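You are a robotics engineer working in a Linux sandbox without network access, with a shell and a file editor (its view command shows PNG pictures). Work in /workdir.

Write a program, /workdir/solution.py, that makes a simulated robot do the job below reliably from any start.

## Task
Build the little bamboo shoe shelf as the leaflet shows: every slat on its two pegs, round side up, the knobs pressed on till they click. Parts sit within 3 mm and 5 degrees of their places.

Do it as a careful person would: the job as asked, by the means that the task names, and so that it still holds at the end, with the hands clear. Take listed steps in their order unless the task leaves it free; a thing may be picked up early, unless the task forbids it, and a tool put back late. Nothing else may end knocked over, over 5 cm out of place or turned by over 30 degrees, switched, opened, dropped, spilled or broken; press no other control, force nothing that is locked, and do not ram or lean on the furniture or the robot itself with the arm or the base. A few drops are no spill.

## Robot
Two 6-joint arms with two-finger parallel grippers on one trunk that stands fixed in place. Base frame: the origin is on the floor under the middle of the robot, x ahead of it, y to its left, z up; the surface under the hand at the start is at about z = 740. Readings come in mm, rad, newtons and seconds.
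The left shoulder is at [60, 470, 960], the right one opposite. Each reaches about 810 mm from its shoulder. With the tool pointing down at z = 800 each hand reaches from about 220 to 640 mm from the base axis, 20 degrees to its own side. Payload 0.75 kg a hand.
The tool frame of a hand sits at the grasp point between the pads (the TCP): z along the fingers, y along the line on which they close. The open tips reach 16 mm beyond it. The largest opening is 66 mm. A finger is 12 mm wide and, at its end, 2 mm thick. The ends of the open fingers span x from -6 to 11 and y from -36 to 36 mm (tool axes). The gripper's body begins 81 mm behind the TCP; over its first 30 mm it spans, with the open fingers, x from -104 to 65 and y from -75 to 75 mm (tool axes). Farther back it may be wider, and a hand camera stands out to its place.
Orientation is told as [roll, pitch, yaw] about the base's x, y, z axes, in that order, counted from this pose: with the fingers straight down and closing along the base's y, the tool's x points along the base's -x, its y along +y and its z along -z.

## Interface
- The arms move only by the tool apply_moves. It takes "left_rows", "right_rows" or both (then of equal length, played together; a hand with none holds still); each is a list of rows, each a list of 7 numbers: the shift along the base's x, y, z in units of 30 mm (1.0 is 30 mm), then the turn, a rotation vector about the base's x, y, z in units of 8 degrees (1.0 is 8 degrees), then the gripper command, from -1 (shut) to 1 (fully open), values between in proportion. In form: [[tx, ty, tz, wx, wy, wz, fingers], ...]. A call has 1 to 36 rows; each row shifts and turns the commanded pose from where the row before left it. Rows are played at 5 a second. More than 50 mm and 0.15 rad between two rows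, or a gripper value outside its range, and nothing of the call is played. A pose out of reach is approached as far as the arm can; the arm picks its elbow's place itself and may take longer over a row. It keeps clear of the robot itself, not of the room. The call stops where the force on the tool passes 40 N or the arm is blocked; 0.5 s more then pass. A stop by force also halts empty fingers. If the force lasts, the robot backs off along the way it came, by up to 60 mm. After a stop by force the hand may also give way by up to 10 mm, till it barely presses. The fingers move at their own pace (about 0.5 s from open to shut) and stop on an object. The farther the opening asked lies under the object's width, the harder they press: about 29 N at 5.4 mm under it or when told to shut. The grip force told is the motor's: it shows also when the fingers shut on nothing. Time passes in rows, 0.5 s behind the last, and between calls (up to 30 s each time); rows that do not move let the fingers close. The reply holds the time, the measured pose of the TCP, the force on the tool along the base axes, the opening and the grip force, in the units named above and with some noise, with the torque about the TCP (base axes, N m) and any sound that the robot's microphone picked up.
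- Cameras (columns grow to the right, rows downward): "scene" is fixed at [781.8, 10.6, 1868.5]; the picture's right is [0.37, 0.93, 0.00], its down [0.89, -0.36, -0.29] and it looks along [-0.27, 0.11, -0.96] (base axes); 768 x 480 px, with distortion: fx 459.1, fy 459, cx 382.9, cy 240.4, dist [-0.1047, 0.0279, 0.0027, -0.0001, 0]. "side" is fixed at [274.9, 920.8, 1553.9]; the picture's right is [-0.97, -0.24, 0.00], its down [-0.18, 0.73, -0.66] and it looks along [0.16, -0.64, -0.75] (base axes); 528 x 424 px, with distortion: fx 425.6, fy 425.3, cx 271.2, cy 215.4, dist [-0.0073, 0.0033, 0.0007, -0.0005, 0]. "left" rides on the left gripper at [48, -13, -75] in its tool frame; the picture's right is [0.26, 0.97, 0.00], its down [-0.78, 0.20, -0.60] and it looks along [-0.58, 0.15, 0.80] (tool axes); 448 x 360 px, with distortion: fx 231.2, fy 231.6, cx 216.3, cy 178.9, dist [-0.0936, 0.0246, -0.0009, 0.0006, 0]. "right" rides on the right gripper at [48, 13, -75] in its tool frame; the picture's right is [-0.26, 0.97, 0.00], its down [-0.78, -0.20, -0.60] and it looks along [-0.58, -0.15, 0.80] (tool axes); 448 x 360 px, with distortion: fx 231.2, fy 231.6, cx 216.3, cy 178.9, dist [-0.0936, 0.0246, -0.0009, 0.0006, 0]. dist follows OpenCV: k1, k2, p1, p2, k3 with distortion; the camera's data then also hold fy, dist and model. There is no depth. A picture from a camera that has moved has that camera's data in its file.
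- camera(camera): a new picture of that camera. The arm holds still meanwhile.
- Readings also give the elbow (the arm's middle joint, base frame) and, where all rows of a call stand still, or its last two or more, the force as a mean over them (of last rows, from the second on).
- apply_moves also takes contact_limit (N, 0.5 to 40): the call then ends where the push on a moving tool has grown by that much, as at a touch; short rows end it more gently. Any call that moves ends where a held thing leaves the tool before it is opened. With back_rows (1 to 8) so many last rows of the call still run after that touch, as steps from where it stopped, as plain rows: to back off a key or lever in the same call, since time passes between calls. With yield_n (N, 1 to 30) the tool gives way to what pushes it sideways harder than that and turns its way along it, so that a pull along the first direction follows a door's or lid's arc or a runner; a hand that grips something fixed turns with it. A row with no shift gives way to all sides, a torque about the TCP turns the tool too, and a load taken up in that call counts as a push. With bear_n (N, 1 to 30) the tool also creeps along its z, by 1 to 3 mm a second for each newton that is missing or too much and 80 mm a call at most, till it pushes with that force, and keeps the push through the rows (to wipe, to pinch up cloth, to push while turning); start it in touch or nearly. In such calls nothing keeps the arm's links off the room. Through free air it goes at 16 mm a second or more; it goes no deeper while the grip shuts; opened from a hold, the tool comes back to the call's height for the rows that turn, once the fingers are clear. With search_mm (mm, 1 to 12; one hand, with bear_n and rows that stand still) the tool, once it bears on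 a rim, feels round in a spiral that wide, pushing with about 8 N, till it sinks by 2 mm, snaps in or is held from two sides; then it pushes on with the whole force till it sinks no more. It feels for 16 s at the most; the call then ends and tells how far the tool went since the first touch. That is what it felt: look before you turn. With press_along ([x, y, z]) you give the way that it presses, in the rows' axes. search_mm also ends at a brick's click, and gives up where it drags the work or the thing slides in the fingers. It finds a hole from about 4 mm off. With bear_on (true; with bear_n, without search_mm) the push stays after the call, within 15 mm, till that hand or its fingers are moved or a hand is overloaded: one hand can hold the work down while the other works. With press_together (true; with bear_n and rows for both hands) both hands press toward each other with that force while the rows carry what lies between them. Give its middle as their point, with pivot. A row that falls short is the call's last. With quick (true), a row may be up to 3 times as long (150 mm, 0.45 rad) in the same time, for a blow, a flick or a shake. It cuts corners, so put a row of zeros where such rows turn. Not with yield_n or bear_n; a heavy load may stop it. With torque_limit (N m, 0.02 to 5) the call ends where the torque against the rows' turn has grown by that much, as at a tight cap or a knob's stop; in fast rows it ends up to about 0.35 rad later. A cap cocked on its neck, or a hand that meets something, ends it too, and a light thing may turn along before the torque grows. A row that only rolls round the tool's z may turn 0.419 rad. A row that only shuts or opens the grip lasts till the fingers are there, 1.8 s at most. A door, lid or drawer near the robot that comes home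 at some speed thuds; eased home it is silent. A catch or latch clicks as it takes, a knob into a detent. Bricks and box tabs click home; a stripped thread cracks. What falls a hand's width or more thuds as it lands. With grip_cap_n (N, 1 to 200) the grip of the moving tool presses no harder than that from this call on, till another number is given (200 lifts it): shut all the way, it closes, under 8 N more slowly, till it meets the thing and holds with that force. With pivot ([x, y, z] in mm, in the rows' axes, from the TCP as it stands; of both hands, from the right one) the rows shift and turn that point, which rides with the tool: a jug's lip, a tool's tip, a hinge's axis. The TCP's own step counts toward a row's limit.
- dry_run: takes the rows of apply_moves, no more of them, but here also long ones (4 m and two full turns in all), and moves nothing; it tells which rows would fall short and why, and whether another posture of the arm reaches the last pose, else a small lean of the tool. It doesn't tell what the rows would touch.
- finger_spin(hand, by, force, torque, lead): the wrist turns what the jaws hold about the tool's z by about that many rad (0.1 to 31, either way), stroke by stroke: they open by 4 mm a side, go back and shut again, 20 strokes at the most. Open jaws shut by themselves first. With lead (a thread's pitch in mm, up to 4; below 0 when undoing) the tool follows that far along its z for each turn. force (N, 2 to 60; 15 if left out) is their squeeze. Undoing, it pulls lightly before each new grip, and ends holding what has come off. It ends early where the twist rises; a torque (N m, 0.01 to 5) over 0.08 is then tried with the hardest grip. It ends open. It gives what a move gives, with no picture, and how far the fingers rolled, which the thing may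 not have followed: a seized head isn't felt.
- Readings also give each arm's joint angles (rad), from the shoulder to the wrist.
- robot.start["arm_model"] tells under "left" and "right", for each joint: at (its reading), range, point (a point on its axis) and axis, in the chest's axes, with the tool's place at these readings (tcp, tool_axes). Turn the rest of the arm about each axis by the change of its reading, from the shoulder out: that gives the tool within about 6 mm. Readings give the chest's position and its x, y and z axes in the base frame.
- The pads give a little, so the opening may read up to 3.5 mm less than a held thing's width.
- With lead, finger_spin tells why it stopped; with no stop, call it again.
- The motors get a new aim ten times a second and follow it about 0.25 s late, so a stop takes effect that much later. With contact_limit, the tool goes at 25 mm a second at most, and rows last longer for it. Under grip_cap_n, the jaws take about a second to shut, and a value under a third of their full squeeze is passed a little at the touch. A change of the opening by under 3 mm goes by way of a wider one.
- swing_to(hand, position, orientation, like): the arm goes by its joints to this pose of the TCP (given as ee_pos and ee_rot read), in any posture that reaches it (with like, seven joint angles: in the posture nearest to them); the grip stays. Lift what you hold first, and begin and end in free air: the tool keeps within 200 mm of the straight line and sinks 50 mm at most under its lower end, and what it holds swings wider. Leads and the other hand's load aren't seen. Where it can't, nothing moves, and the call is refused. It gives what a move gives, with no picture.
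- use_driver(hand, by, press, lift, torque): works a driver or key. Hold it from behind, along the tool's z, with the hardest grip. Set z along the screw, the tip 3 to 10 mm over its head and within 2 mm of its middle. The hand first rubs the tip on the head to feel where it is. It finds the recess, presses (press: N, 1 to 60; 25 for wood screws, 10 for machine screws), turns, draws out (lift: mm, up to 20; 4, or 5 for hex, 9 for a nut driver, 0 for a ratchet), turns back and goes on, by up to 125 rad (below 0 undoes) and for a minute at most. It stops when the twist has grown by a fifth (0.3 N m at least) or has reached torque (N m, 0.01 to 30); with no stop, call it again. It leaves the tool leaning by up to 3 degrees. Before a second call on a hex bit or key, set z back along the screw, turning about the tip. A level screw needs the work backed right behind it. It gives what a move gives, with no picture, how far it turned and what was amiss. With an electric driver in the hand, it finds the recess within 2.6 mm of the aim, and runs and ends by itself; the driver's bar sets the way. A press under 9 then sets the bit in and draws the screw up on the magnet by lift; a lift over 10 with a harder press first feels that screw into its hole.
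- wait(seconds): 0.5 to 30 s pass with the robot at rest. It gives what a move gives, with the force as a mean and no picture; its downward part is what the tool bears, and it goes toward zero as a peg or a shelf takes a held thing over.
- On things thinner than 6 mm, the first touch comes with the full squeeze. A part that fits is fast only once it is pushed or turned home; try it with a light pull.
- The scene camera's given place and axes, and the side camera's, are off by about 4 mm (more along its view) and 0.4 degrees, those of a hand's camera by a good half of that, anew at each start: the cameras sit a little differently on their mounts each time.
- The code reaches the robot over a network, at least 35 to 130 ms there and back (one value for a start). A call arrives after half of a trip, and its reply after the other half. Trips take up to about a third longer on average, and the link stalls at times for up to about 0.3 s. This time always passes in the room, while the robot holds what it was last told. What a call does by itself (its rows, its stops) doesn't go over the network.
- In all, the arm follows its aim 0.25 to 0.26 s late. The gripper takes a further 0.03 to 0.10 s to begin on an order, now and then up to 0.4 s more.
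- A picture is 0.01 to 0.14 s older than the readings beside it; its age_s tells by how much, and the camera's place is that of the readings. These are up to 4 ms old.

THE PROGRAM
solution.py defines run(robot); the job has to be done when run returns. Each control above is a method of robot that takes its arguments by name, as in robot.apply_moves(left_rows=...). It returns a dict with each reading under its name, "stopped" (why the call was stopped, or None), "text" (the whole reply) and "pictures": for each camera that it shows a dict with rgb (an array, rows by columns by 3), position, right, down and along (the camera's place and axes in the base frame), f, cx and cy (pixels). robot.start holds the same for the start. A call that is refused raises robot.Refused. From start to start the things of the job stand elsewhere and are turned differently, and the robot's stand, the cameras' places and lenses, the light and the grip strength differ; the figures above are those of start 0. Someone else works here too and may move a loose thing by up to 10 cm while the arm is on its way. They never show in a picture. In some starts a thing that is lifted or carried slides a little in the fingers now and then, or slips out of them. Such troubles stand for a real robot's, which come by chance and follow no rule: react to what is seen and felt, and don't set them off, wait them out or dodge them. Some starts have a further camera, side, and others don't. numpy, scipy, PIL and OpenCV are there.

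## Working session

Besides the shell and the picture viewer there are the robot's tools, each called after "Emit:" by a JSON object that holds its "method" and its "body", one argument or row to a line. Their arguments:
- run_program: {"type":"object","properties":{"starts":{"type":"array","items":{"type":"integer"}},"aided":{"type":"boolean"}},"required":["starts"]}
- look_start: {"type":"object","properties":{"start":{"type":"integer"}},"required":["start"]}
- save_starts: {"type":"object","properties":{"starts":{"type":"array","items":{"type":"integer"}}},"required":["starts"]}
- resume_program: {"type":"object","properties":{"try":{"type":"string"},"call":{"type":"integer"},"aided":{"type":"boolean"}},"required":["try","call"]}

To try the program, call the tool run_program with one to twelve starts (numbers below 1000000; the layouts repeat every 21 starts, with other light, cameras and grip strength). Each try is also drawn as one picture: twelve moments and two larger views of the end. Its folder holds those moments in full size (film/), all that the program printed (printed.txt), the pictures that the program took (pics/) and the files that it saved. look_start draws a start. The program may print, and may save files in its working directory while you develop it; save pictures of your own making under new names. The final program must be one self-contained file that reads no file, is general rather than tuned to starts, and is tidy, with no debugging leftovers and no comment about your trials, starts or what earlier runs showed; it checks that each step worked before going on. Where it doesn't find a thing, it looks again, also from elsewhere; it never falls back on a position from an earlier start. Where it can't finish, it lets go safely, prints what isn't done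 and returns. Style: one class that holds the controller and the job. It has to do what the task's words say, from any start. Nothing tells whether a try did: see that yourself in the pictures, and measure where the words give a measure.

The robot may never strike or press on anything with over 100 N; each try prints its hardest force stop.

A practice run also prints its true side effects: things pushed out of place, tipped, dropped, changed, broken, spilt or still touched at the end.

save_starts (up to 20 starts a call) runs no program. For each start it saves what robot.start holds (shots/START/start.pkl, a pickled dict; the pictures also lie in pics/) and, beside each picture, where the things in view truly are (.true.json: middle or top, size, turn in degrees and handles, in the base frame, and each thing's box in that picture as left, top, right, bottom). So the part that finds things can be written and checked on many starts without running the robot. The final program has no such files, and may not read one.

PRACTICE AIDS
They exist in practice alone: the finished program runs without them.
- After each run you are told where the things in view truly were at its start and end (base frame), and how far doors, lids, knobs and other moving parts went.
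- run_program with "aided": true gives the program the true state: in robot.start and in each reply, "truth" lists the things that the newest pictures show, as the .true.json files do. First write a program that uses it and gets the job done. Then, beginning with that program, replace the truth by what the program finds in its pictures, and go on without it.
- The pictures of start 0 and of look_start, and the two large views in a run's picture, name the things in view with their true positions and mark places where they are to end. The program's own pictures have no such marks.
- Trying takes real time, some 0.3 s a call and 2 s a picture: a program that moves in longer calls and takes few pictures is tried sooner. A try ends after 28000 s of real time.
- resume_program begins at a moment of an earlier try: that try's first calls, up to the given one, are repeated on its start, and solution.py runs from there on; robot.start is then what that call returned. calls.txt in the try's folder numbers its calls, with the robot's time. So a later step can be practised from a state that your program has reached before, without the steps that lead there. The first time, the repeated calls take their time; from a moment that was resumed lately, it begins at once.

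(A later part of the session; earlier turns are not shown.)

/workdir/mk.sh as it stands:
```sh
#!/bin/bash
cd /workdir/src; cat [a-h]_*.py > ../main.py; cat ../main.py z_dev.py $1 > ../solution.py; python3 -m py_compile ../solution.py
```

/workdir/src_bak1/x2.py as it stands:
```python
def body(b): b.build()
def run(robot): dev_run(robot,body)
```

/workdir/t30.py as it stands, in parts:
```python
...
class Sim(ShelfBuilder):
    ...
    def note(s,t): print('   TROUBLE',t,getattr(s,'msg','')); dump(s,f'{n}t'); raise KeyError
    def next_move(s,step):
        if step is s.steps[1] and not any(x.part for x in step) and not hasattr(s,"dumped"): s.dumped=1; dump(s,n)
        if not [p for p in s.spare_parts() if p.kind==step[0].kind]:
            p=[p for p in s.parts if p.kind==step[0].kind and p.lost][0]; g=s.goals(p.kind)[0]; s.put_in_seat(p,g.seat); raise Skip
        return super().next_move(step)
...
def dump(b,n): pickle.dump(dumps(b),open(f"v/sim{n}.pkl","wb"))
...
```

```bash
cd /workdir && cat src/a_geometry.py; cat src/x2.py
```

```text
"""Builds the little bamboo shoe shelf with two soft arms.

The arms' readings are too rough for pegs and holes, so every picture is compared, edge by edge,
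with models of the parts. One Kalman filter keeps the poses of the parts, the mounts of the cameras
and the errors of the arms. Lengths are in mm, angles in rad, poses are 4 x 4 matrices.
"""
from itertools import product
from types import SimpleNamespace as Record

import cv2
import numpy as np
from numpy.linalg import inv, norm, solve
from scipy.ndimage import gaussian_filter1d
from scipy.spatial import ConvexHull
from scipy.spatial.transform import Rotation

X, Y, Z = range(3)
DEG = np.pi / 180
TABLE_Z = 740.0

# A part's origin is the middle of its underside. Slats run along x, rails along y, posts along z.
RAIL_X, HOLE_Y, PEG_PITCH = 68.0, 145.0, 50.0
FRAME_TOP, RAIL_TOP, SLAT_TOP, PEG_LENGTH = 35.8, 19.8, 8.4, 10.3
POST_FOOT, POST_SHOULDER, POST_LENGTH = 18.0, 128.0, 163.8
HOLDER_PITCH, HOLDER_TOP = 56.0, 25.0
WIDTH = {"slat": 23.4, "rail": 26.5, "post": 23.1, "knob": 22.5}
MARKS = {"slat": [(-RAIL_X, 0, 0), (RAIL_X, 0, 0)], "rail": [(0, -HOLE_Y, 0), (0, HOLE_Y, 0)],
         "post": [(0, 0, 0)], "knob": [(0, 0, 0)]}

UPPER_ARM, ELBOW_OFFSET, FOREARM, HAND_LENGTH = 300.0, 59.5, 300.0, 199.7
STRAIGHT_ELBOW = np.arctan2(ELBOW_OFFSET, UPPER_ARM)
JOINT_LOW = np.array([-2.9, -1.4, STRAIGHT_ELBOW + 0.33, -2.9, 0.22, -2.98])
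JOINT_HIGH = np.array([2.9, 1.19, 2.9, 2.9, 2.13, 2.98])
JOINT_SLACK = np.array([0.06, 0.01, 0.06, 0.06, 0.05, 0.05])
FRICTION = np.array([3.3, 21, 6, 3, 4, 5]) / 1000
RUN_UP = np.array([4, 14, 9, 7, 7, 7]) / 1000
FULL_OPENING = 66.0


# ---------------------------------------------------------------- poses

def shift(x=0.0, y=0.0, z=0.0):
    """Translation; like most helpers here it also takes arrays and then gives a stack of poses."""
    pose = np.zeros(np.broadcast(x, y, z).shape + (4, 4)) + np.eye(4)
    pose[..., X, 3], pose[..., Y, 3], pose[..., Z, 3] = x, y, z
    return pose


def turn(axis, angle):
    pose = shift(np.zeros(np.shape(angle)))
    i, j = (axis + 1) % 3, (axis + 2) % 3
    pose[..., i, i] = pose[..., j, j] = np.cos(angle)
    pose[..., j, i], pose[..., i, j] = np.sin(angle), -np.sin(angle)
    return pose


def flat(x, y, yaw, z=TABLE_Z):
    return shift(x, y, z) @ turn(Z, yaw)


def heading(pose):
    return np.arctan2(pose[1, 0] - pose[0, 1], pose[0, 0] + pose[1, 1])


def apply(pose, points):
    return np.asarray(points, float) @ np.swapaxes(pose[..., :3, :3], -1, -2) + pose[..., None, :3, 3]


def nudge(pose, step):
    """Shifts a pose by step[:3] and turns it about its own origin by the rotation vector step[3:]."""
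    step = np.asarray(step, float)
    result = shift(*(pose[:3, 3] + step[..., :3]).T)
    result[..., :3, :3] = Rotation.from_rotvec(step[..., 3:]).as_matrix() @ pose[:3, :3]
    return result


def gap(goal, pose):
    """The step that nudges pose onto goal."""
    return np.r_[goal[:3, 3] - pose[:3, 3], Rotation.from_matrix(goal[:3, :3] @ pose[:3, :3].T).as_rotvec()]


def to_twist(point, axes=np.eye(3)):
    """Maps a small step, taken at a point in the given axes, to a twist about the base's origin."""
    return np.block([[axes, np.cross(point, axes.T).T], [np.zeros((3, 3)), axes]])


def unit(vectors):
    return vectors / norm(vectors, axis=-1, keepdims=True)


# ---------------------------------------------------------------- arm

def links(angles):
    """Frames of the six joints and of the tool, seen from the shoulder."""
    offsets = [shift(), shift(), shift(ELBOW_OFFSET, 0, UPPER_ARM), shift(z=FOREARM), shift(), shift()]
    frames = [shift()]
    for offset, axis, angle in zip(offsets, (Z, Y, Y, Z, Y, Z), np.moveaxis(angles, -1, 0)):
        frames.append(frames[-1] @ offset @ turn(axis, angle))
    return frames[1:] + [frames[-1] @ shift(z=HAND_LENGTH)]


def joint_angles(tool):
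    """Angles, elbow up, that give this tool pose as seen from the shoulder."""
    x, y, z = np.moveaxis(tool[..., :3, 3] - HAND_LENGTH * tool[..., :3, 2], -1, 0)
    upper = np.hypot(UPPER_ARM, ELBOW_OFFSET)
    bend = np.arccos(np.clip((x * x + y * y + z * z - upper ** 2 - FOREARM ** 2) / (2 * upper * FOREARM), -1, 1))
    waist = np.arctan2(y, x)
    lean = np.arctan2(np.hypot(x, y), z) - np.arctan2(FOREARM * np.sin(bend), upper + FOREARM * np.cos(bend))
    wrist = turn(Y, -lean - bend) @ turn(Z, -waist) @ tool
    return np.stack([waist, lean - STRAIGHT_ELBOW, bend + STRAIGHT_ELBOW,
                     np.arctan2(wrist[..., 1, 2], wrist[..., 0, 2]), np.arccos(np.clip(wrist[..., 2, 2], -1, 1)),
                     np.arctan2(wrist[..., 2, 1], -wrist[..., 2, 0])], -1)


def joint_axes(frames):
    return [frame[..., :3, axis] for frame, axis in zip(frames, (Z, Y, Y, Z, Y, Z))]


def gravity_torques(angles):
    """Rough torques (N m) that the arm's own weight puts on its joints."""
    frames = links(angles)
    places, axes = np.stack([frame[..., :3, 3] for frame in frames[:6]], -2), np.stack(joint_axes(frames), -2)
    centres = np.stack([places[..., 1:3, :].mean(-2), places[..., 2:4, :].mean(-2), places[..., 4, :],
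                        apply(frames[6], [[-10, 0, -85]])[..., 0, :]], -2)
    borne = 0.00981 * np.array([0.8, 0.8, 0.6, 0.55]) * (np.arange(6)[:, None] <= [1, 2, 4, 5])
    levers = borne @ centres - borne.sum(1)[:, None] * places
    return axes[..., Y] * levers[..., X] - axes[..., X] * levers[..., Y]


def hand_balls(side, opening):
    """Balls (x, y, z, radius, margin wanted) that cover a hand, in its tool frame."""
    finger = [(x, y, z, radius, 1) for xs, y, z, radius in (
        ((0, 8), 1, 15.5, 1), ((-1.5, 8.5), 2.6, 9, 2.2), ((-3, 8.5), 4.5, 2, 3.5), ((-4.5, 9), 6.5, -7, 4.5),
        ((-7, 10.5), 9, -19, 6), ((-12, 13), 13, -34, 9), ((-15, 18), 14, -56, 12)) for x in xs]
    balls = [(x, way * (y + opening / 2), z, radius, margin) for x, y, z, radius, margin in finger for way in (-1, 1)]
    balls += [(x, y, -91, 20, 5) for x in (-12, 12) for y in (-60, -30, 0, 30, 60)]
    balls += [(-82, 0, -103, 30, 5), (-50, 0, -100, 22, 5), (53, -13 * side, -82, 20, 5), (35, -13 * side, -98, 18, 5)]
    return np.array(balls + [(0, 0, z, 42, 8) for z in (-135, -168, -200)], float)


def ball_gaps(centres, radii, boxes):
    """Distance of each ball from the nearest of the boxes (pose, half size), up to 40."""
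    points = np.ascontiguousarray(centres.reshape(-1, 3).T, np.float32)
    nearest = np.full(points.shape[1], 1000, np.float32)
    low, high = points.min(1) - 40 - radii.max(), points.max(1) + 40 + radii.max()
    for pose, half in boxes:
        extent = np.abs(pose[:3, :3]) @ half
        if (pose[:3, 3] + extent > low).all() and (pose[:3, 3] - extent < high).all():
            back = inv(pose).astype(np.float32)
            beyond = np.abs(back[:3, :3] @ points + back[:3, 3:]) - half.astype(np.float32)[:, None]
            outside = np.sqrt(np.square(np.maximum(beyond, 0)).sum(0))
            nearest = np.minimum(nearest, outside + np.minimum(beyond.max(0), 0))
    return np.minimum(nearest.reshape(centres.shape[:-1]) - radii, 40)


# ---------------------------------------------------------------- ways to hold the parts

PAD = np.array([3.8, 0, 12.0])
FINGER_END = 16.5
BACK_OFF = 55.0


def grasp_table(kind):
    """Tool poses in the part's frame, as approached and as held once the jaws have squared the part up.

    A tilt turns the tool about its closing line; a skew or lean turns that line, for parts at the edge of reach.
    """
    options = {
        "slat": [*product(range(-60, 61, 15), (-36, -24, -12, 0, 12, 24, 33, 40), [0], [0]),
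                 *product(range(-60, 61, 30), (-36, 24, 33, 40), (-44, -32, -20, 20, 32, 44), [0])],
        "rail": [*product(range(-75, 76, 15), (-36, -24, -12, 0, 12, 24, 33, 40), [0], [0]),
                 *product(range(-75, 76, 25), (-36, 24, 33, 40), [0], (-18, -12, -6, 6, 12, 18))],
        "post": [*product([112], (-66, -56, -46, 0, 10, 19), [0], [0]), *product([95], (0, 12, 24), [0], [0]),
                 *product([78], (12, 24, 32), [0], [0])],
        "knob": [*product([10], (-36, -24, -12, 0, 12, 24, 32, 38), [0], [0]),
                 *product([15], (-42, 44, 48, 52, 56), [0], [0])],
    }[kind]
    offset, tilt, skew, lean = (np.array(options) * [1, DEG, DEG, DEG]).T
    opening = (WIDTH[kind] + 12 * np.abs(np.sin(skew))) / np.cos(skew) + 11
    down = turn(Y, np.pi - tilt)
    if kind in ("post", "knob"):
        held = approach = shift(z=offset) @ down @ shift(*-PAD)
        cost = np.square(tilt / 0.5) if kind == "knob" else np.square(tilt / 0.7) + (112 - offset) / 40
    else:
        spot = turn(Z, np.pi / 2 * (kind == "rail")) @ shift(offset, 0, 1.2 + 2 * (kind == "rail") + 5 * abs(np.sin(tilt)))
        tip = down @ shift(-PAD[X], 0, -FINGER_END)
        held = spot @ tip
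        approach = spot @ shift(z=opening / 2 * np.abs(np.sin(lean))) @ turn(Z, skew) @ turn(X, lean) @ tip
        cost = np.square(tilt / 0.45) + np.square((offset + 30 * (kind == "slat")) / 45)
        cost += 3 * ((skew != 0) | (lean != 0)) + np.square(skew / 0.4) + np.square(lean / 0.15)
    spins = turn(Z, np.arange(0, 360, {"post": 15, "knob": 7.5}.get(kind, 180)) * DEG)
    return Record(approach=approach, held=held, opening=opening, cost=cost, skew=skew, lean=lean, spins=spins)


# ---------------------------------------------------------------- models of the parts

TABLE, DARK, LIGHT, PEG, HOLE, POST, KNOB, BLOCK, FINGER = range(9)
COLOURS = np.array([(128, 128, 128), (125, 62, 27), (200, 142, 60), (167, 130, 77), (32, 20, 12),
                    (150, 88, 32), (62, 38, 30), (170, 132, 82), (34, 34, 34)], float)


def contrast(inner, outer):
    """Channel weights that best tell two colours apart under changing light; zeros if they look alike."""
    spread = sum(colour[:, :, None] * colour[:, None] for colour in (inner, outer)) / 16 + 64 * np.eye(3) + 64
    weights = solve(spread, (inner - outer)[..., None])[..., 0]
    strength = (weights * (inner - outer)).sum(1, keepdims=True)
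    return weights * (strength > 3) / np.maximum(strength, 3)


def lathe(profile, x=0.0, y=0.0, z=0.0, sides=16):
    stretch = 2 / (1 + np.cos(np.pi / sides))
    return np.array([(x + stretch * radius * np.cos(angle), y + stretch * radius * np.sin(angle), z + height)
                     for radius, height in profile for angle in np.arange(sides) * 2 * np.pi / sides])


def beam(profile, half_length, axis, across=0.0, z=0.0):
    points = np.array([(end * half_length, across + side * width, z + height)
                       for width, height in profile for side in (-1, 1) for end in (-1, 1)])
    return points if axis == X else points[:, [1, 0, 2]]


def rail_solids(x=0.0, z=0.0):
    profile = [(12.6, 0), (13.23, 0.64), (13.23, 13.5), (12.3, 16.2), (10.6, 17.3), (2, 19.6)]
    holes = [(lathe([(6.4, 19.5), (6.4, 19.7)], x, end * HOLE_Y, z, 20), HOLE) for end in (-1, 1)]
    pegs = [(lathe([(2.82, 18.8), (2.82, 28.1), (2.0, 30.05)], x, k * PEG_PITCH, z, 12), PEG) for k in range(-2, 3)]
    return [(beam(profile, 161.5, Y, x, z), DARK)] + holes + pegs


def finger_solids(way):
    blade = [(x, y, 16) for x in (-1.1, 8.7) for y in (0, 1.8)]
    blade += [(x, y, -38) for x in (-19.4, 20.5) for y in (4.7, 21.8)]
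    root = [(x, y, z) for x, z in ((22, -34), (30, -45), (30, -58), (24, -90), (-27, -90), (-27, -50), (-21, -34))
            for y in (4, 25)]
    return [(np.array(blade) * [1, way, 1], FINGER), (np.array(root, float) * [1, way, 1], None)]


def box_balls(centre, half):
    """Balls (x, y, z, radius, margin wanted) in a row along a box."""
    radius, way = np.median(half), np.eye(3)[half.argmax()]
    length = half.max() - radius
    return [(*(centre + way * at), radius, 2) for at in np.linspace(-length, length, 2 + int(length / 9))]


def model(solids, boxes=()):
    """A shape made of convex solids (corners, material), with points along all edges that may show.

    A solid without material only hides things; light bamboo has dark ends. The boxes (centre, half size) are what the hands avoid.
    """
    shape = Record(solids=[], boxes=np.array(boxes, float).reshape(-1, 2, 3))
    samples = []
    for number, (corners, material) in enumerate(solids):
        hull = ConvexHull(corners)
        centre = (corners.min(0) + corners.max(0)) / 2
        shape.solids.append(Record(planes=np.unique(hull.equations.round(4), axis=0), corners=corners,
                                   centre=centre, radius=norm(corners - centre, axis=1).max(),
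                                   material=FINGER if material is None else material))
        normals, girth = hull.equations[:, :3], np.median(np.ptp(corners, axis=0))
        for face, corner in product(range(len(normals)), range(3)):
            other = hull.neighbors[face, corner]
            start, end = corners[np.delete(hull.simplices[face], corner)]
            length = norm(end - start)
            if material is not None and other > face and length > 0.5 and normals[face] @ normals[other] < 0.99999:
                count = max(1, round(length / 1.5))
                sides = [DARK if material == LIGHT and abs(normals[k, X]) > 0.99 else material for k in (face, other)]
                samples += [np.r_[start + (k + 0.5) / count * (end - start), (end - start) / length,
                                  normals[face], normals[other], number, *sides, girth] for k in range(count)]
    shape.samples, shape.balls = np.array(samples), np.array([ball for box in shape.boxes for ball in box_balls(*box)])
    return shape


def models():
    cross_bar = [(14, 0), (14.6, 0.64), (14.6, 11.2), (12.7, 13.2), (9.3, 14.1)]
    slat = [(11.7, 0), (11.7, 5.03), (10.05, 6.8), (7, 7.7), (2, 8.37)]
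    post = [(lathe([(11.54, POST_FOOT), (11.54, POST_SHOULDER)], sides=24), POST),
            (lathe([(5.33, POST_SHOULDER), (5.33, POST_LENGTH - 3.4), (3.76, POST_LENGTH)]), PEG),
            (lathe([(3.76, 0), (5.33, 3.8), (5.33, POST_FOOT + 1)]), PEG)]
    return {
        "frame": model(rail_solids(-RAIL_X, 15.7) + rail_solids(RAIL_X, 15.7)
                       + [(beam(cross_bar, 93.7, X, end * HOLE_Y), DARK) for end in (-1, 1)],
                       [box for way in (-1, 1) for box in (((way * RAIL_X, 0, 18), (13.5, 162, 18)),
                                                           ((way * RAIL_X, 0, 41), (3, 103, 5)),
                                                           ((0, way * HOLE_Y, 8), (94, 15, 8)))]),
        "rail": model(rail_solids(), [((0, 0, 10), (13.3, 162, 10)), ((0, 0, 25), (3, 103, 5))]),
        "slat": model([(beam(slat, 84.8, X), LIGHT)]
                      + [(lathe([(3.33, 8.2), (3.33, 8.5)], end * RAIL_X), HOLE) for end in (-1, 1)],
                      [((0, 0, 4.2), (85, 11.7, 4.2))]),
        "post": model(post, [((0, 0, 72), (11.5, 11.5, 54)), ((0, 0, 82), (5.4, 5.4, 82))]),
        "knob": model([(lathe([(11.4, 0), (11.4, 19.5), (7, 25.5)], sides=24), KNOB)],
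                      [((0, 0, 13), (11.4, 11.4, 13))]),
        "holder": model([(beam([(33.7, 0), (33.7, HOLDER_TOP)], 111, Y), BLOCK)], [((0, 0, 12.5), (34, 111, 12.5))]),
        "finger-": model(finger_solids(-1)),
        "finger+": model(finger_solids(1)),
    }


def body(b): b.build(); b.finish()
def run(robot): dev_run(robot,body)
```

```bash
cd /workdir && cat src/c_state.py
```

```text
# ---------------------------------------------------------------- the builder

def doubt(along=0.0, across=None, up=None, roll=0.0, pitch=None, yaw=None):
    """Standard deviations of a pose; those left out repeat the first of their three."""
    return np.array([along, along if across is None else across, along if up is None else up,
                     roll, roll if pitch is None else pitch, roll if yaw is None else yaw])


ON_TABLE = doubt(4, up=0.15, roll=0.002, yaw=0.04)
JOSTLE = doubt(0.7, up=0.05, roll=0.0005, yaw=0.004)
IN_HAND = doubt(6, 0.4, roll=0.02, pitch=0.16)
ARM_WANDER = doubt(0.5, roll=0.002)


class Trouble(Exception):
    """A step did not work out; the job goes on from what is then seen."""


class ShelfBuilder:
    def __init__(self, robot):
        self.robot = robot
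        self.models, self.grasps = models(), {kind: grasp_table(kind) for kind in WIDTH}
        self.mean, self.cov, self.random = np.zeros(0), np.zeros((0, 0)), np.random.default_rng(0)
        self.cameras = {name: self.new_camera(picture, camera_pose(picture), doubt(3, roll=0.005))
                        for name, picture in robot.start["pictures"].items() if name in ("scene", "side")}
        self.arms = [self.new_arm("left", 1), self.new_arm("right", -1)]
        counts = {"frame": 1, "holder": 1, "post": 4, "rail": 2, "slat": 10, "knob": 4}
        self.parts = [self.new_body(kind, None, doubt()) for kind, count in counts.items() for _ in range(count)]
        self.frame, self.holder = self.parts[:2]
        self.steps = self.leaflet_steps()
        self.holder_seats = [self.new_seat("post", self.holder, shift(0, (k - 1.5) * HOLDER_PITCH, 7))
                             for k in range(4)]
        self.seats = sum(self.steps, self.holder_seats)
        for post, seat in zip(self.parts[2:], self.holder_seats):
            post.seat, seat.part = seat, post
        self.leaflets, self.keep_clear, self.clutter, self.table_front = [], [], None, None
        self.current, self.heard = self.frame, ""

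    def new_arm(self, name, side):
        start, chain = self.robot.start, self.robot.start["arm_model"][name]
        tool = self.read_tool(start, name)
        shoulder = shift(*np.add(start["chest position"], chain["point"][1]).round())
        angles = joint_angles(inv(shoulder) @ tool)
        arm = Record(name=name, side=side, shoulder=shoulder, angles=angles, command=tool, way=np.zeros(6),
                     opening=start[name + "_opening"], asked=FULL_OPENING, load=None, parked=False, picked_at=None,
                     offset=self.new_unknowns([0.04] * 6),
                     flex=self.new_unknowns([0, 0.005, 0.006, 0.012, 0.012, 0]),
                     base=self.new_unknowns(doubt(2, roll=0.004)), wander=self.new_unknowns(ARM_WANDER))
        mount = inv(tool) @ camera_pose(start["pictures"][name])
        self.cameras[name] = self.new_camera(start["pictures"][name], mount, doubt(2.5, roll=0.005), arm)
        arm.fingers = [self.new_body(kind, shift(y=way * arm.opening / 2), doubt(0.5, roll=0.003), arm)
                       for kind, way in (("finger-", -1), ("finger+", 1))]
        return arm

    def new_camera(self, picture, pose, spread, arm=None):
        """Besides its pose, a camera has an unknown swell (pixels) of each material's outline."""
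        camera, glare = self.new_body("camera", pose, spread, arm), np.mean(picture["rgb"] > 250)
        camera.swell = self.new_unknowns((0.12 + 2 * glare) * (np.arange(len(COLOURS)) != TABLE))
        return camera

    def new_body(self, kind, pose, spread, arm=None):
        """Anything with a pose: in the base frame or, if an arm bears it, in that arm's tool frame."""
        return Record(kind=kind, shape=self.models.get(kind), home=pose, slot=self.new_unknowns(spread), arm=arm,
                      seat=None, lost=pose is None, number=len(self.mean), setbacks=0, moves=0)

    @staticmethod
    def new_seat(kind, base, place, anchors=()):
        """A part's place on the frame or holder; anchors are the (seat, point) pairs that it goes onto."""
        return Record(kind=kind, base=base, place=place, anchors=anchors, part=None, name=(base.kind, *place[:3, 3]))

    def leaflet_steps(self):
        frame, rows = self.frame, np.arange(-2, 3) * PEG_PITCH
        shoulder = FRAME_TOP - POST_FOOT + POST_SHOULDER
        tip, peg = (0, 0, POST_LENGTH), RAIL_TOP + PEG_LENGTH
        lower = [self.new_seat("slat", frame, shift(0, y, FRAME_TOP)) for y in rows]
        posts = [self.new_seat("post", frame, shift(x, y, FRAME_TOP - POST_FOOT))
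                 for x in (RAIL_X, -RAIL_X) for y in (-HOLE_Y, HOLE_Y)]
        rails = [self.new_seat("rail", frame, shift(pair[0].place[0, 3], 0, shoulder), [(post, tip) for post in pair])
                 for pair in (posts[:2], posts[2:])]
        knobs = [self.new_seat("knob", frame, shift(*post.place[:2, 3], shoulder + RAIL_TOP), [(post, tip)])
                 for post in posts]
        upper = [self.new_seat("slat", frame, shift(0, y, shoulder + RAIL_TOP), [(rail, (0, y, peg)) for rail in rails])
                 for y in rows]
        return [lower, posts, rails, knobs, upper]

    # ------------------------------------------------------------ what is known

    def new_unknowns(self, spread):
        slot = slice(len(self.mean), len(self.mean) + len(spread))
        self.mean, self.cov = np.pad(self.mean, (0, len(spread))), np.pad(self.cov, (0, len(spread)))
        self.cov[slot, slot] = np.diag(np.square(spread))
        return slot

    def true_links(self, arm, angles):
        bent = angles + self.mean[arm.offset] + self.mean[arm.flex] * gravity_torques(angles)
        shoulder = nudge(arm.shoulder, self.mean[arm.base])
        return [shoulder @ frame for frame in links(bent)]

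    def tool(self, arm):
        return nudge(self.true_links(arm, arm.angles)[-1], self.mean[arm.wander])

    def angles_for(self, arm, tool):
        """The joint readings at which the tool truly has this pose."""
        wander = nudge(np.eye(4), -self.mean[arm.wander])
        tool = np.array(tool)
        tool[..., :3, :3], tool[..., :3, 3] = wander[:3, :3] @ tool[..., :3, :3], tool[..., :3, 3] + wander[:3, 3]
        angles = joint_angles(inv(nudge(arm.shoulder, self.mean[arm.base])) @ tool) - self.mean[arm.offset]
        return angles - self.mean[arm.flex] * gravity_torques(angles - self.mean[arm.flex] * gravity_torques(angles))

    def own_pose(self, body):
        return nudge(body.home, self.mean[body.slot])

    def pose(self, body):
        return self.tool(body.arm) @ self.own_pose(body) if body.arm else self.own_pose(body)

    def tool_twist(self, arm):
        frames, twist = self.true_links(arm, arm.angles), np.zeros((6, len(self.mean)))
        joints = np.array([np.r_[np.cross(frame[:3, 3], axis), axis] for frame, axis in zip(frames, joint_axes(frames))])
        twist[:, arm.offset], twist[:, arm.flex] = joints.T, joints.T * gravity_torques(arm.angles)
        twist[:, arm.base], twist[:, arm.wander] = to_twist(arm.shoulder[:3, 3]), to_twist(frames[-1][:3, 3])
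        return twist

    def twist(self, body):
        """How the body's pose in the base frame depends on the unknowns."""
        twist = self.tool_twist(body.arm) if body.arm else np.zeros((6, len(self.mean)))
        twist[:, body.slot] = to_twist(self.pose(body)[:3, 3], self.tool(body.arm)[:3, :3] if body.arm else np.eye(3))
        return twist

    def set_pose(self, body, pose, spread, link=None):
        """Starts a body afresh; link tells how its error follows from the errors of the other unknowns."""
        link = np.zeros((6, len(self.mean))) if link is None else link
        shared = link @ self.cov
        self.cov[body.slot], self.cov[:, body.slot] = shared, shared.T
        self.cov[body.slot, body.slot] = shared @ link.T + np.diag(np.square(spread))
        body.home, body.lost, self.mean[body.slot] = pose, False, 0

    def family(self, body):
        return [body] + [seat.part for seat in self.seats if seat.base is body and seat.part]

    def loosen(self, body, spread):
        """Allows that a body has moved a little, together with all that sits on it."""
        effect, centre = np.zeros((len(self.mean), 6)), PAD if body.arm else self.own_pose(body)[:3, 3]
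        for member in self.family(body):
            effect[member.slot] = solve(to_twist(self.own_pose(member)[:3, 3]), to_twist(centre))
        self.cov += (effect * np.square(spread)) @ effect.T

    def put_in_seat(self, part, seat, pose=None):
        pose = self.seat_pose(seat) if pose is None else pose
        play = doubt(0.7, up=0.3, roll=0.006, yaw=0.006)
        part.arm, part.seat, seat.part = None, seat, part
        self.set_pose(part, pose, play, solve(to_twist(pose[:3, 3]), self.twist(seat.base)))

    def unseat(self, part):
        if part.seat:
            part.seat.part, part.seat = None, None

    def lose(self, part):
        self.unseat(part)
        for member in self.family(part):
            member.lost = True

    def lies_flat(self, part):
        return self.pose(part)[Z, 3] < TABLE_Z + 2 and self.pose(part)[Z, Z] > 0.999

    def seat_pose(self, seat):
        """Where a part has to go, given how the parts that it rests on really stand."""
        base = self.pose(seat.base)
        pose = base @ seat.place
        if seat.anchors and all(support.part for support, _ in seat.anchors):
            drawn = np.array([apply(base @ support.place, [point])[0] for support, point in seat.anchors])
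            real = np.array([apply(self.pose(support.part), [point])[0] for support, point in seat.anchors])
            yaw = np.cross(unit(drawn[1] - drawn[0]), unit(real[1] - real[0]))[Z] if len(real) > 1 else 0
            pose = nudge(pose, [*(real - drawn).mean(0)[:2], 0, 0, 0, yaw])
        return pose

    # ------------------------------------------------------------ looking

    def take_picture(self, name):
        reply = self.robot.camera(camera=name)
        self.heard += reply.get("heard", "")
        picture, camera = reply["pictures"][name], self.cameras[name]
        image, palette = balanced(picture, self.pose(camera))
        return Record(picture=picture, camera=camera, image=image, palette=palette, gradients={})

    def visible_bodies(self, view):
        return [part for part in self.parts if not part.lost] + (view.camera.arm.fingers if view.camera.arm else [])

    def outlines(self, view, chosen, spacing=3):
        """Outline points of the chosen bodies, with their places in the base frame."""
        numbers = [body.number for body in chosen]
        bodies = chosen + [body for body in self.visible_bodies(view) if body.number not in numbers]
        scene = [(body.shape, self.pose(body)) for body in bodies]
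        return outline(view, self.pose(view.camera), scene, spacing, range(len(chosen)))

    def edge_points(self, edges, bodies):
        poses = np.array([self.pose(body) for body in bodies])[edges.owner]
        return apply(poses, edges.local[:, None])[:, 0]

    def fit(self, view, bodies, prior):
        """Moves the estimate from the prior till the bodies' outlines lie on the picture's edges.

        Returns the covariance that results and, for each body, how well the picture bears it out.
        """
        for stage in range(3):
            edges = self.outlines(view, bodies) if stage != 1 else edges
            if len(edges.owner) < 10:
                return self.cov, {}
            pixels, slopes = pixel_slopes(view, self.pose(view.camera), self.edge_points(edges, bodies), edges.normal)
            rows, camera_twist = np.zeros((len(pixels), len(prior))), self.twist(view.camera)
            for index in np.unique(edges.owner):
                rows[edges.owner == index] = slopes[edges.owner == index] @ (self.twist(bodies[index]) - camera_twist)
            swell = np.eye(len(COLOURS))[edges.material] - np.eye(len(COLOURS))[edges.behind]
            rows[:, view.camera.swell] = swell
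            pixels = pixels + (swell @ self.mean[view.camera.swell])[:, None] * edges.normal
            blur = np.maximum(1, edges.scale / 3)
            reach = np.clip(3 * np.sqrt(np.abs(((rows @ self.cov) * rows).sum(1))), 2.5 * blur, (12, 5, 2.5)[stage] * blur)
            offsets, clarity = edge_offsets(view, edges, pixels, reach)
            group = edges.owner * len(COLOURS) + edges.material
            trust = clarity / (0.35 ** 2 + 0.1 ** 2 * np.bincount(group)[group]) / blur ** 2
            step = np.zeros(len(prior))
            for softness in (1, 0.5, 0.3, 0.25, 0.25):
                weighted = rows.T * trust / (1 + np.square((offsets - rows @ step) / (softness * reach)))
                gain = np.eye(len(prior)) + self.cov @ (weighted @ rows)
                step = prior - self.mean + solve(gain, self.cov @ (weighted @ (offsets + rows @ (self.mean - prior))))
            self.mean = self.mean + step
        misfit = (offsets - rows @ step) / blur
        view.edges, view.good = edges, (clarity > 0.25) & (np.abs(misfit) < 1.3)
        # In the score, small features such as holes and ends weigh more than long sides.
        feature, support = 3 * group + edges.direction, {}
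        quality, weight = view.good * np.exp(-np.square(misfit)), (np.bincount(feature)[feature] + 8) ** -0.7
        for index in np.unique(edges.owner):
            mine = edges.owner == index
            if mine.sum() >= 10:
                support[bodies[index].number] = Record(share=view.good[mine].mean(), points=mine.sum(),
                                                       score=np.average(quality[mine], weights=weight[mine]))
        cov = solve(gain, self.cov)
        return (cov + cov.T) / 2, support

    def seek(self, view, bodies, widen=1.0):
        """Tries many poses of these bodies, moving as one against the camera, and adopts the best."""
        draws = self.random.standard_normal((900, 6)) * (np.arange(900) > 0)[:, None]
        for scale in widen * np.array([1.1, 0.45, 0.2]):
            edges = self.outlines(view, bodies, 6)
            if len(edges.owner) < 6:
                return
            edges = pick_out(edges, slice(None, None, 1 + len(edges.owner) // 250))
            points, camera = self.edge_points(edges, bodies), self.pose(view.camera)
            twist = self.twist(bodies[np.bincount(edges.owner).argmax()]) - self.twist(view.camera)
            spread = twist @ self.cov @ twist.T + np.diag([1e-6] * 3 + [1e-12] * 3)
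            guesses = scale * draws @ np.linalg.cholesky(spread).T
            moved = points + guesses[:, None, :3] + np.cross(guesses[:, None, 3:], points)
            pixels = project(view.picture, apply(inv(camera), moved))
            blur = int(np.clip(np.median(norm(pixels - pixels[0], axis=2)) / 4, 1, 5))
            best = guesses[edge_scores(view, edges, pixels, blur).argmax()]
            self.mean = self.mean + self.cov @ twist.T @ solve(spread, best)

    def look(self, name, watched=()):
        """Updates the estimate from a new picture and returns how well it bears out each body.

        Watched are (body, spread) pairs: a body that doesn't match is sought as far as its spread allows.
        """
        view = self.take_picture(name)
        bodies, prior = self.visible_bodies(view), self.mean
        standing = [body for body in bodies if not body.arm]
        cov, support = self.fit(view, bodies, prior)
        for widen in (0, 1.2, 2):
            best = self.mean, cov, support
            if self.agreement(standing, support) > 0.86:
                break
            if widen:
                self.mean = prior
                self.seek(view, standing, widen)
            cov, support = self.fit(view, bodies, prior)
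            if self.agreement(standing, support) < self.agreement(standing, best[2]):
                self.mean, cov, support = best
        for body, spread in watched:
            if body.number in support and support[body.number].score < 0.72:
                cov, support = self.seek_again(view, body, spread, prior, cov, support)
        view.support = support
        if self.agreement(standing, support) < 0.4:
            self.mean, view.support = prior, {}
            return view
        matched = [body for body in bodies if body.number in support and support[body.number].share > 0.4]
        self.cov = self.fit(view, matched, prior)[0] if len(matched) < len(support) and matched else cov
        return view

    def seek_again(self, view, body, spread, prior, cov, support):
        """Seeks one body more widely, a held one also lower down; keeps the outcome if it matches clearly better."""
        mean, before = self.mean, self.cov
        self.cov = cov.copy()
        self.loosen(body, spread)
        best = Record(score=support[body.number].score + 0.06, mean=None)
        for sag, widen in [(0, 0), (0, 0.4), (0, 1)] + ([(4, 0), (8, 0)] if body.arm else [(0, 1.5)]):
            self.mean = mean.copy()
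            if sag:
                self.mean[body.slot][:3] -= sag * self.tool(body.arm)[Z, :3]
            if widen:
                self.seek(view, self.family(body), widen)
            new = self.fit(view, self.family(body), mean)[1].get(body.number)
            if new and new.share > 0.5 and new.score > best.score:
                best = Record(score=new.score + 0.02, mean=self.mean)
        self.mean, self.cov = mean if best.mean is None else best.mean, before
        if best.mean is None:
            return cov, support
        self.loosen(body, spread)
        return self.fit(view, self.visible_bodies(view), prior)

    @staticmethod
    def agreement(bodies, support):
        seen = [support[body.number] for body in bodies if body.number in support]
        return np.average([s.share for s in seen], weights=[np.sqrt(s.points) for s in seen]) if seen else 1.0

    @staticmethod
    def confirmed(view, body, share=0.5):
        return body.number in view.support and view.support[body.number].share > share
```

```bash
cd /workdir && cat src/d_motion.py src/e_survey.py
```

```text
    # ------------------------------------------------------------ moving

    @staticmethod
    def read_tool(reply, name):
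        roll, pitch, yaw = reply[name + "_ee_rot"]
        return shift(*reply[name + "_ee_pos"]) @ turn(Z, yaw) @ turn(Y, pitch) @ turn(X, roll) @ turn(Y, np.pi)

    def note_tool(self, arm, reading):
        """Takes in a new reading; the part of the arm's error that no model explains drifts with the way gone."""
        way = gap(reading, arm.shoulder @ links(arm.angles)[-1])
        kept = np.exp(-norm(way[:3]) / 200 - norm(way[3:]))
        self.mean[arm.wander] *= kept
        self.cov[arm.wander] *= kept
        self.cov[:, arm.wander] *= kept
        self.cov[arm.wander, arm.wander] += (1 - kept ** 2) * np.diag(np.square(ARM_WANDER))
        arm.angles = joint_angles(inv(arm.shoulder) @ reading)

    def play(self, arm, commands, rest=2, **options):
        """Commands these tool poses, one a row, then rests; raises Trouble if the call is cut short."""
        commands, arm.parked = list(commands) + [commands[-1]] * rest, False
        for first in range(0, len(commands), 36):
            rows = []
            for command in commands[first:first + 36]:
                step, arm.command = gap(command, arm.command), command
                rows.append([*step[:3] / 30, *step[3:] / (8 * DEG), 2 * arm.asked / FULL_OPENING - 1])
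            reply = self.robot.apply_moves(**{arm.name + "_rows": np.array(rows).tolist()}, **options)
            reading, arm.opening = self.read_tool(reply, arm.name), reply[arm.name + "_opening"]
            self.heard += reply.get("heard", "")
            for finger, way in zip(arm.fingers, (-1, 1)):
                finger.home = shift(y=way * arm.opening / 2)
            cut_short = reply["stopped"] or next((key for key in reply if "out of reach" in key), None)
            if cut_short:
                arm.command, arm.way = reading, np.zeros(6)
            self.note_tool(arm, reading)
            if cut_short:
                raise Trouble(f"the {arm.name} arm stopped: {cut_short}")
        return reply

    def follow(self, arm, waypoints, pace=28.0):
        """Moves through joint readings, at so many mm a row, with each joint's aim set ahead by its friction."""
        path, last = [joint_angles(inv(arm.shoulder) @ arm.command)], arm.angles
        for waypoint in waypoints:
            moving = np.abs(waypoint - last) > 0.4 * np.minimum(FRICTION, 0.004)
            way = np.where(moving, np.sign(waypoint - last), arm.way)
            path += self.between(path[-1], path[-1] + (way - arm.way) * FRICTION, 15)
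            path += self.between(path[-1], path[-1] + moving * (waypoint - last), pace)
            arm.way, last = way, np.where(moving, waypoint, last)
        return self.play(arm, arm.shoulder @ links(np.array(path[1:] or path))[-1], rest=1)

    @staticmethod
    def between(start, end, pace):
        """Joint angles after start up to end, close enough together to be rows."""
        if np.abs(end - start).max() < 1e-5:
            return []
        tools = links(np.linspace(start, end, 11))[-1]
        steps = np.array([gap(b, a) for a, b in zip(tools, tools[1:])])
        count = 10 * max(norm(steps[:, :3], axis=1).max() / pace, norm(steps[:, 3:], axis=1).max() / 0.125)
        return list(np.linspace(start, end, int(count) + 2)[1:])

    def straight_to(self, arm, tool, pace=10.0):
        """Moves the tool along a straight line to a pose nearby."""
        now = self.tool(arm)
        step = gap(tool, now)
        pieces = 1 + int(norm(step[:3]) // 45)
        waypoints = self.angles_for(arm, nudge(now, np.outer(np.arange(1, pieces + 1) / pieces, step)))
        return self.follow(arm, np.clip(waypoints, JOINT_LOW - JOINT_SLACK, JOINT_HIGH + JOINT_SLACK), pace)

    def miss(self, arm, tool, points):
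        """How far these points of the tool frame are from where they belong; height counts less."""
        error = apply(tool, points) - apply(self.tool(arm), points)
        return max(norm(error[:, :2], axis=1).max(), 0.35 * np.abs(error[:, Z]).max())

    def ease_to(self, arm, tool, points, tolerance, tries):
        """Comes down to a pose till it is within tolerance; the same run-up each time makes friction repeat."""
        aim = goal = self.angles_for(arm, tool)
        way = np.where(self.angles_for(arm, shift(z=-5) @ tool) >= goal, 1, -1)
        for attempt in range(tries):
            self.follow(arm, [aim - way * RUN_UP, aim], 3)
            if self.miss(arm, tool, points) < tolerance:
                break
            aim = goal + (attempt + 1) / (attempt + 4) * (arm.angles - goal)

    def set_opening(self, arm, opening):
        arm.asked = opening
        return self.play(arm, [arm.command], rest=3)

    def park(self, arm):
        """Swings the arm out to its own side, clear of the work and of the view from above."""
        if not arm.parked:
            self.travel(arm, np.array([1.35 * arm.side, -0.3, 1.75, 0, 1.69, 0]))
            arm.parked = True

    # ------------------------------------------------------------ finding things

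    def survey(self):
        """With both arms out of the way, checks all parts from above and looks for those that are gone."""
        for arm in self.arms:
            self.park(arm)
        view = self.look("scene")
        self.leaflets = leaflet_boxes(view, self.pose(view.camera))
        for part in self.parts:
            support = view.support.get(part.number)
            if not part.arm and not part.seat and support and support.share < 0.45:
                self.lose(part)
        for kind in PATTERNS:
            self.find(view, [part for part in self.parts if part.kind == kind and part.lost])
        for part, seat in product(self.parts, self.seats):
            if part.lost and part.kind == seat.kind and not seat.part and all(under.part for under, _ in seat.anchors):
                self.try_seat(view, part, seat)
        self.cov = self.fit(view, self.visible_bodies(view), self.mean)[0]
        self.map_room(view)

    def find(self, view, missing):
        """Tries the places where the picture resembles the missing parts, which are all of one kind."""
        if not missing:
            return
        colour, height, rectangles, yaws = PATTERNS[missing[0].kind]
        camera = self.pose(view.camera)
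        pixels = map_pixels(view, camera, height)
        taken = covered(view, camera, [(part.shape, self.pose(part)) for part in self.parts if not part.lost])
        plan = likeness(sample(view.image, pixels), colour) * (1 - sample(taken, pixels)) * inside(view.picture, pixels)
        score, best_yaws = match(plan, rectangles, yaws)
        for pose in peaks(score * self.bare_table(), best_yaws, 4 * len(missing) + 8, 0.25):
            if missing and self.try_pose(view, missing[0], pose):
                missing = missing[1:]

    def bare_table(self):
        """Mask of the map without what lies behind the leaflets' lower edges."""
        points = np.dstack([MAP_X, MAP_Y, 0 * MAP_X + TABLE_Z + 16])
        hidden = [(local[..., X] > -half[X]) & (np.abs(local[..., Y]) < half[Y])
                  for local, half in ((apply(inv(pose), points), half) for pose, half in self.leaflets)]
        return ~np.any(hidden + [MAP_X < 0], axis=0)

    def try_seat(self, view, part, seat):
        """Tries a lost part in or just over a seat; only a close look can tell whether it is home."""
        if not seat.base.lost and self.try_pose(view, part, self.seat_pose(seat), doubt(2, up=4, roll=0.03)):
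            if part.kind == "post":
                self.put_in_seat(part, seat)

    def try_pose(self, view, part, pose, spread=ON_TABLE):
        """Puts a lost part at a pose and keeps it there if the picture bears that out."""
        others = [other for other in self.parts if not other.lost and not other.arm]
        if pose[Z, 3] == TABLE_Z and self.room_around(part, pose, others) < -9:
            return False
        mean = self.mean.copy()
        self.set_pose(part, pose, spread * (2 if part is self.holder else 1))
        for member in self.family(part)[1:]:
            self.put_in_seat(member, member.seat, pose @ member.seat.place)
        prior = self.mean
        self.seek(view, self.family(part))
        support = self.fit(view, self.family(part), prior)[1]
        if part.number in support and self.agreement(self.family(part), support) > 0.6:
            poses, self.mean = [self.pose(member) for member in self.family(part)], mean
            for member, found in zip(self.family(part), poses):
                member.home, self.mean[member.slot] = found, 0
            return True
        self.lose(part)
        self.mean = mean
        return False

    def map_room(self, view):
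        """Notes how far each spot of the table is from things that are no parts of the shelf."""
        camera = self.pose(view.camera)
        pixels = map_pixels(view, camera, 10)
        image = sample(view.image, pixels)
        taken = covered(view, camera, [(part.shape, self.pose(part)) for part in self.parts if not part.lost])
        taken = sample(cv2.dilate(taken, np.ones((7, 7), np.uint8)), pixels) > 0.5
        grey = (np.ptp(image, axis=2) < 0.16 * image.max(2)) & (image.max(2) > 72) & (image.min(2) < 165)
        free = cv2.morphologyEx((grey | taken).astype(np.uint8), cv2.MORPH_CLOSE, np.ones((3, 3), np.uint8))
        self.clutter = CELL * cv2.distanceTransform(free * self.bare_table().astype(np.uint8), cv2.DIST_L2, 5)
        fronts = [apply(self.pose(part), part.shape.balls[:, :3])[:, X].min()
                  for part in self.parts if not part.lost and not part.arm]
        self.table_front = min(fronts + [self.table_front or 400])
```

```bash
cd /workdir && export OMP_NUM_THREADS=1 && ./mk.sh x2.py && python3 - <<'E'
s=open('t30.py').read()
s=s.replace("    def next_move(s,step):\n","    def next_move(s,step):\n        if s.n>=int(os.environ.get('CAP',34)): print('   CAP'); dump(s,f'{n}t'); raise KeyError\n")
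open('t30.py','w').write(s)
E
(CAP=25 timeout 500 python3 t30.py 0 | head -30) & (CAP=25 timeout 500 python3 t30.py 3 | head -30 > v/o3.txt); wait; cat v/o3.txt
```

```text
0 frame [425 131] lost []
   6 k[576 33]L c8 t44 e0.9>T[420 340 0] e2.3
   16 s[659 -222]R c15 t33 sk32 e1.0>T[660 -275 -15] e1.3
   17 s[660 -275]R c8 t12 e1.0>T[640 -305 45] e1.2
   18 s[640 -305]R c8 t12 e1.1>T[640 -305 45] e1.1
   19 s[640 -305]R c8 t12 e1.1>T[640 -305 45] e1.1
   20 s[640 -305]R c8 t12 e1.1>T[640 -305 45] e1.1
   21 s[640 -305]R c8 t12 e1.1>T[640 -305 45] e1.1
   22 s[640 -305]R c8 t12 e1.1>T[640 -305 45] e1.1
   23 s[640 -305]R c8 t12 e1.1>T[640 -305 45] e1.1
   24 s[640 -305]R c8 t12 e1.1>T[640 -305 45] e1.1
   25 s[640 -305]R c8 t12 e1.1>T[640 -305 45] e1.1
   CAP
   moves 25 time 117 MB 148
3 frame [458 31] lost []
   6 r[583 41]L c15 t33 ln6 e0.8>T[458 31 -0] e1.4
   16 s[323 -305]R c5 t0 e2.2>T[580 -350 0] e1.3
   17 s[580 -350]R c5 t0 e1.3>T[580 -350 0] e1.3
   18 s[580 -350]R c5 t0 e1.3>T[580 -350 0] e1.3
   19 s[580 -350]R c5 t0 e1.3>T[580 -350 0] e1.3
   20 s[580 -350]R c5 t0 e1.3>T[580 -350 0] e1.3
   21 s[580 -350]R c5 t0 e1.3>T[580 -350 0] e1.3
   22 s[580 -350]R c5 t0 e1.3>T[580 -350 0] e1.3
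   23 s[580 -350]R c5 t0 e1.3>T[580 -350 0] e1.3
   24 s[580 -350]R c5 t0 e1.3>T[580 -350 0] e1.3
   25 s[580 -350]R c5 t0 e1.3>T[580 -350 0] e1.3
   CAP
   moves 25 time 116 MB 147
```

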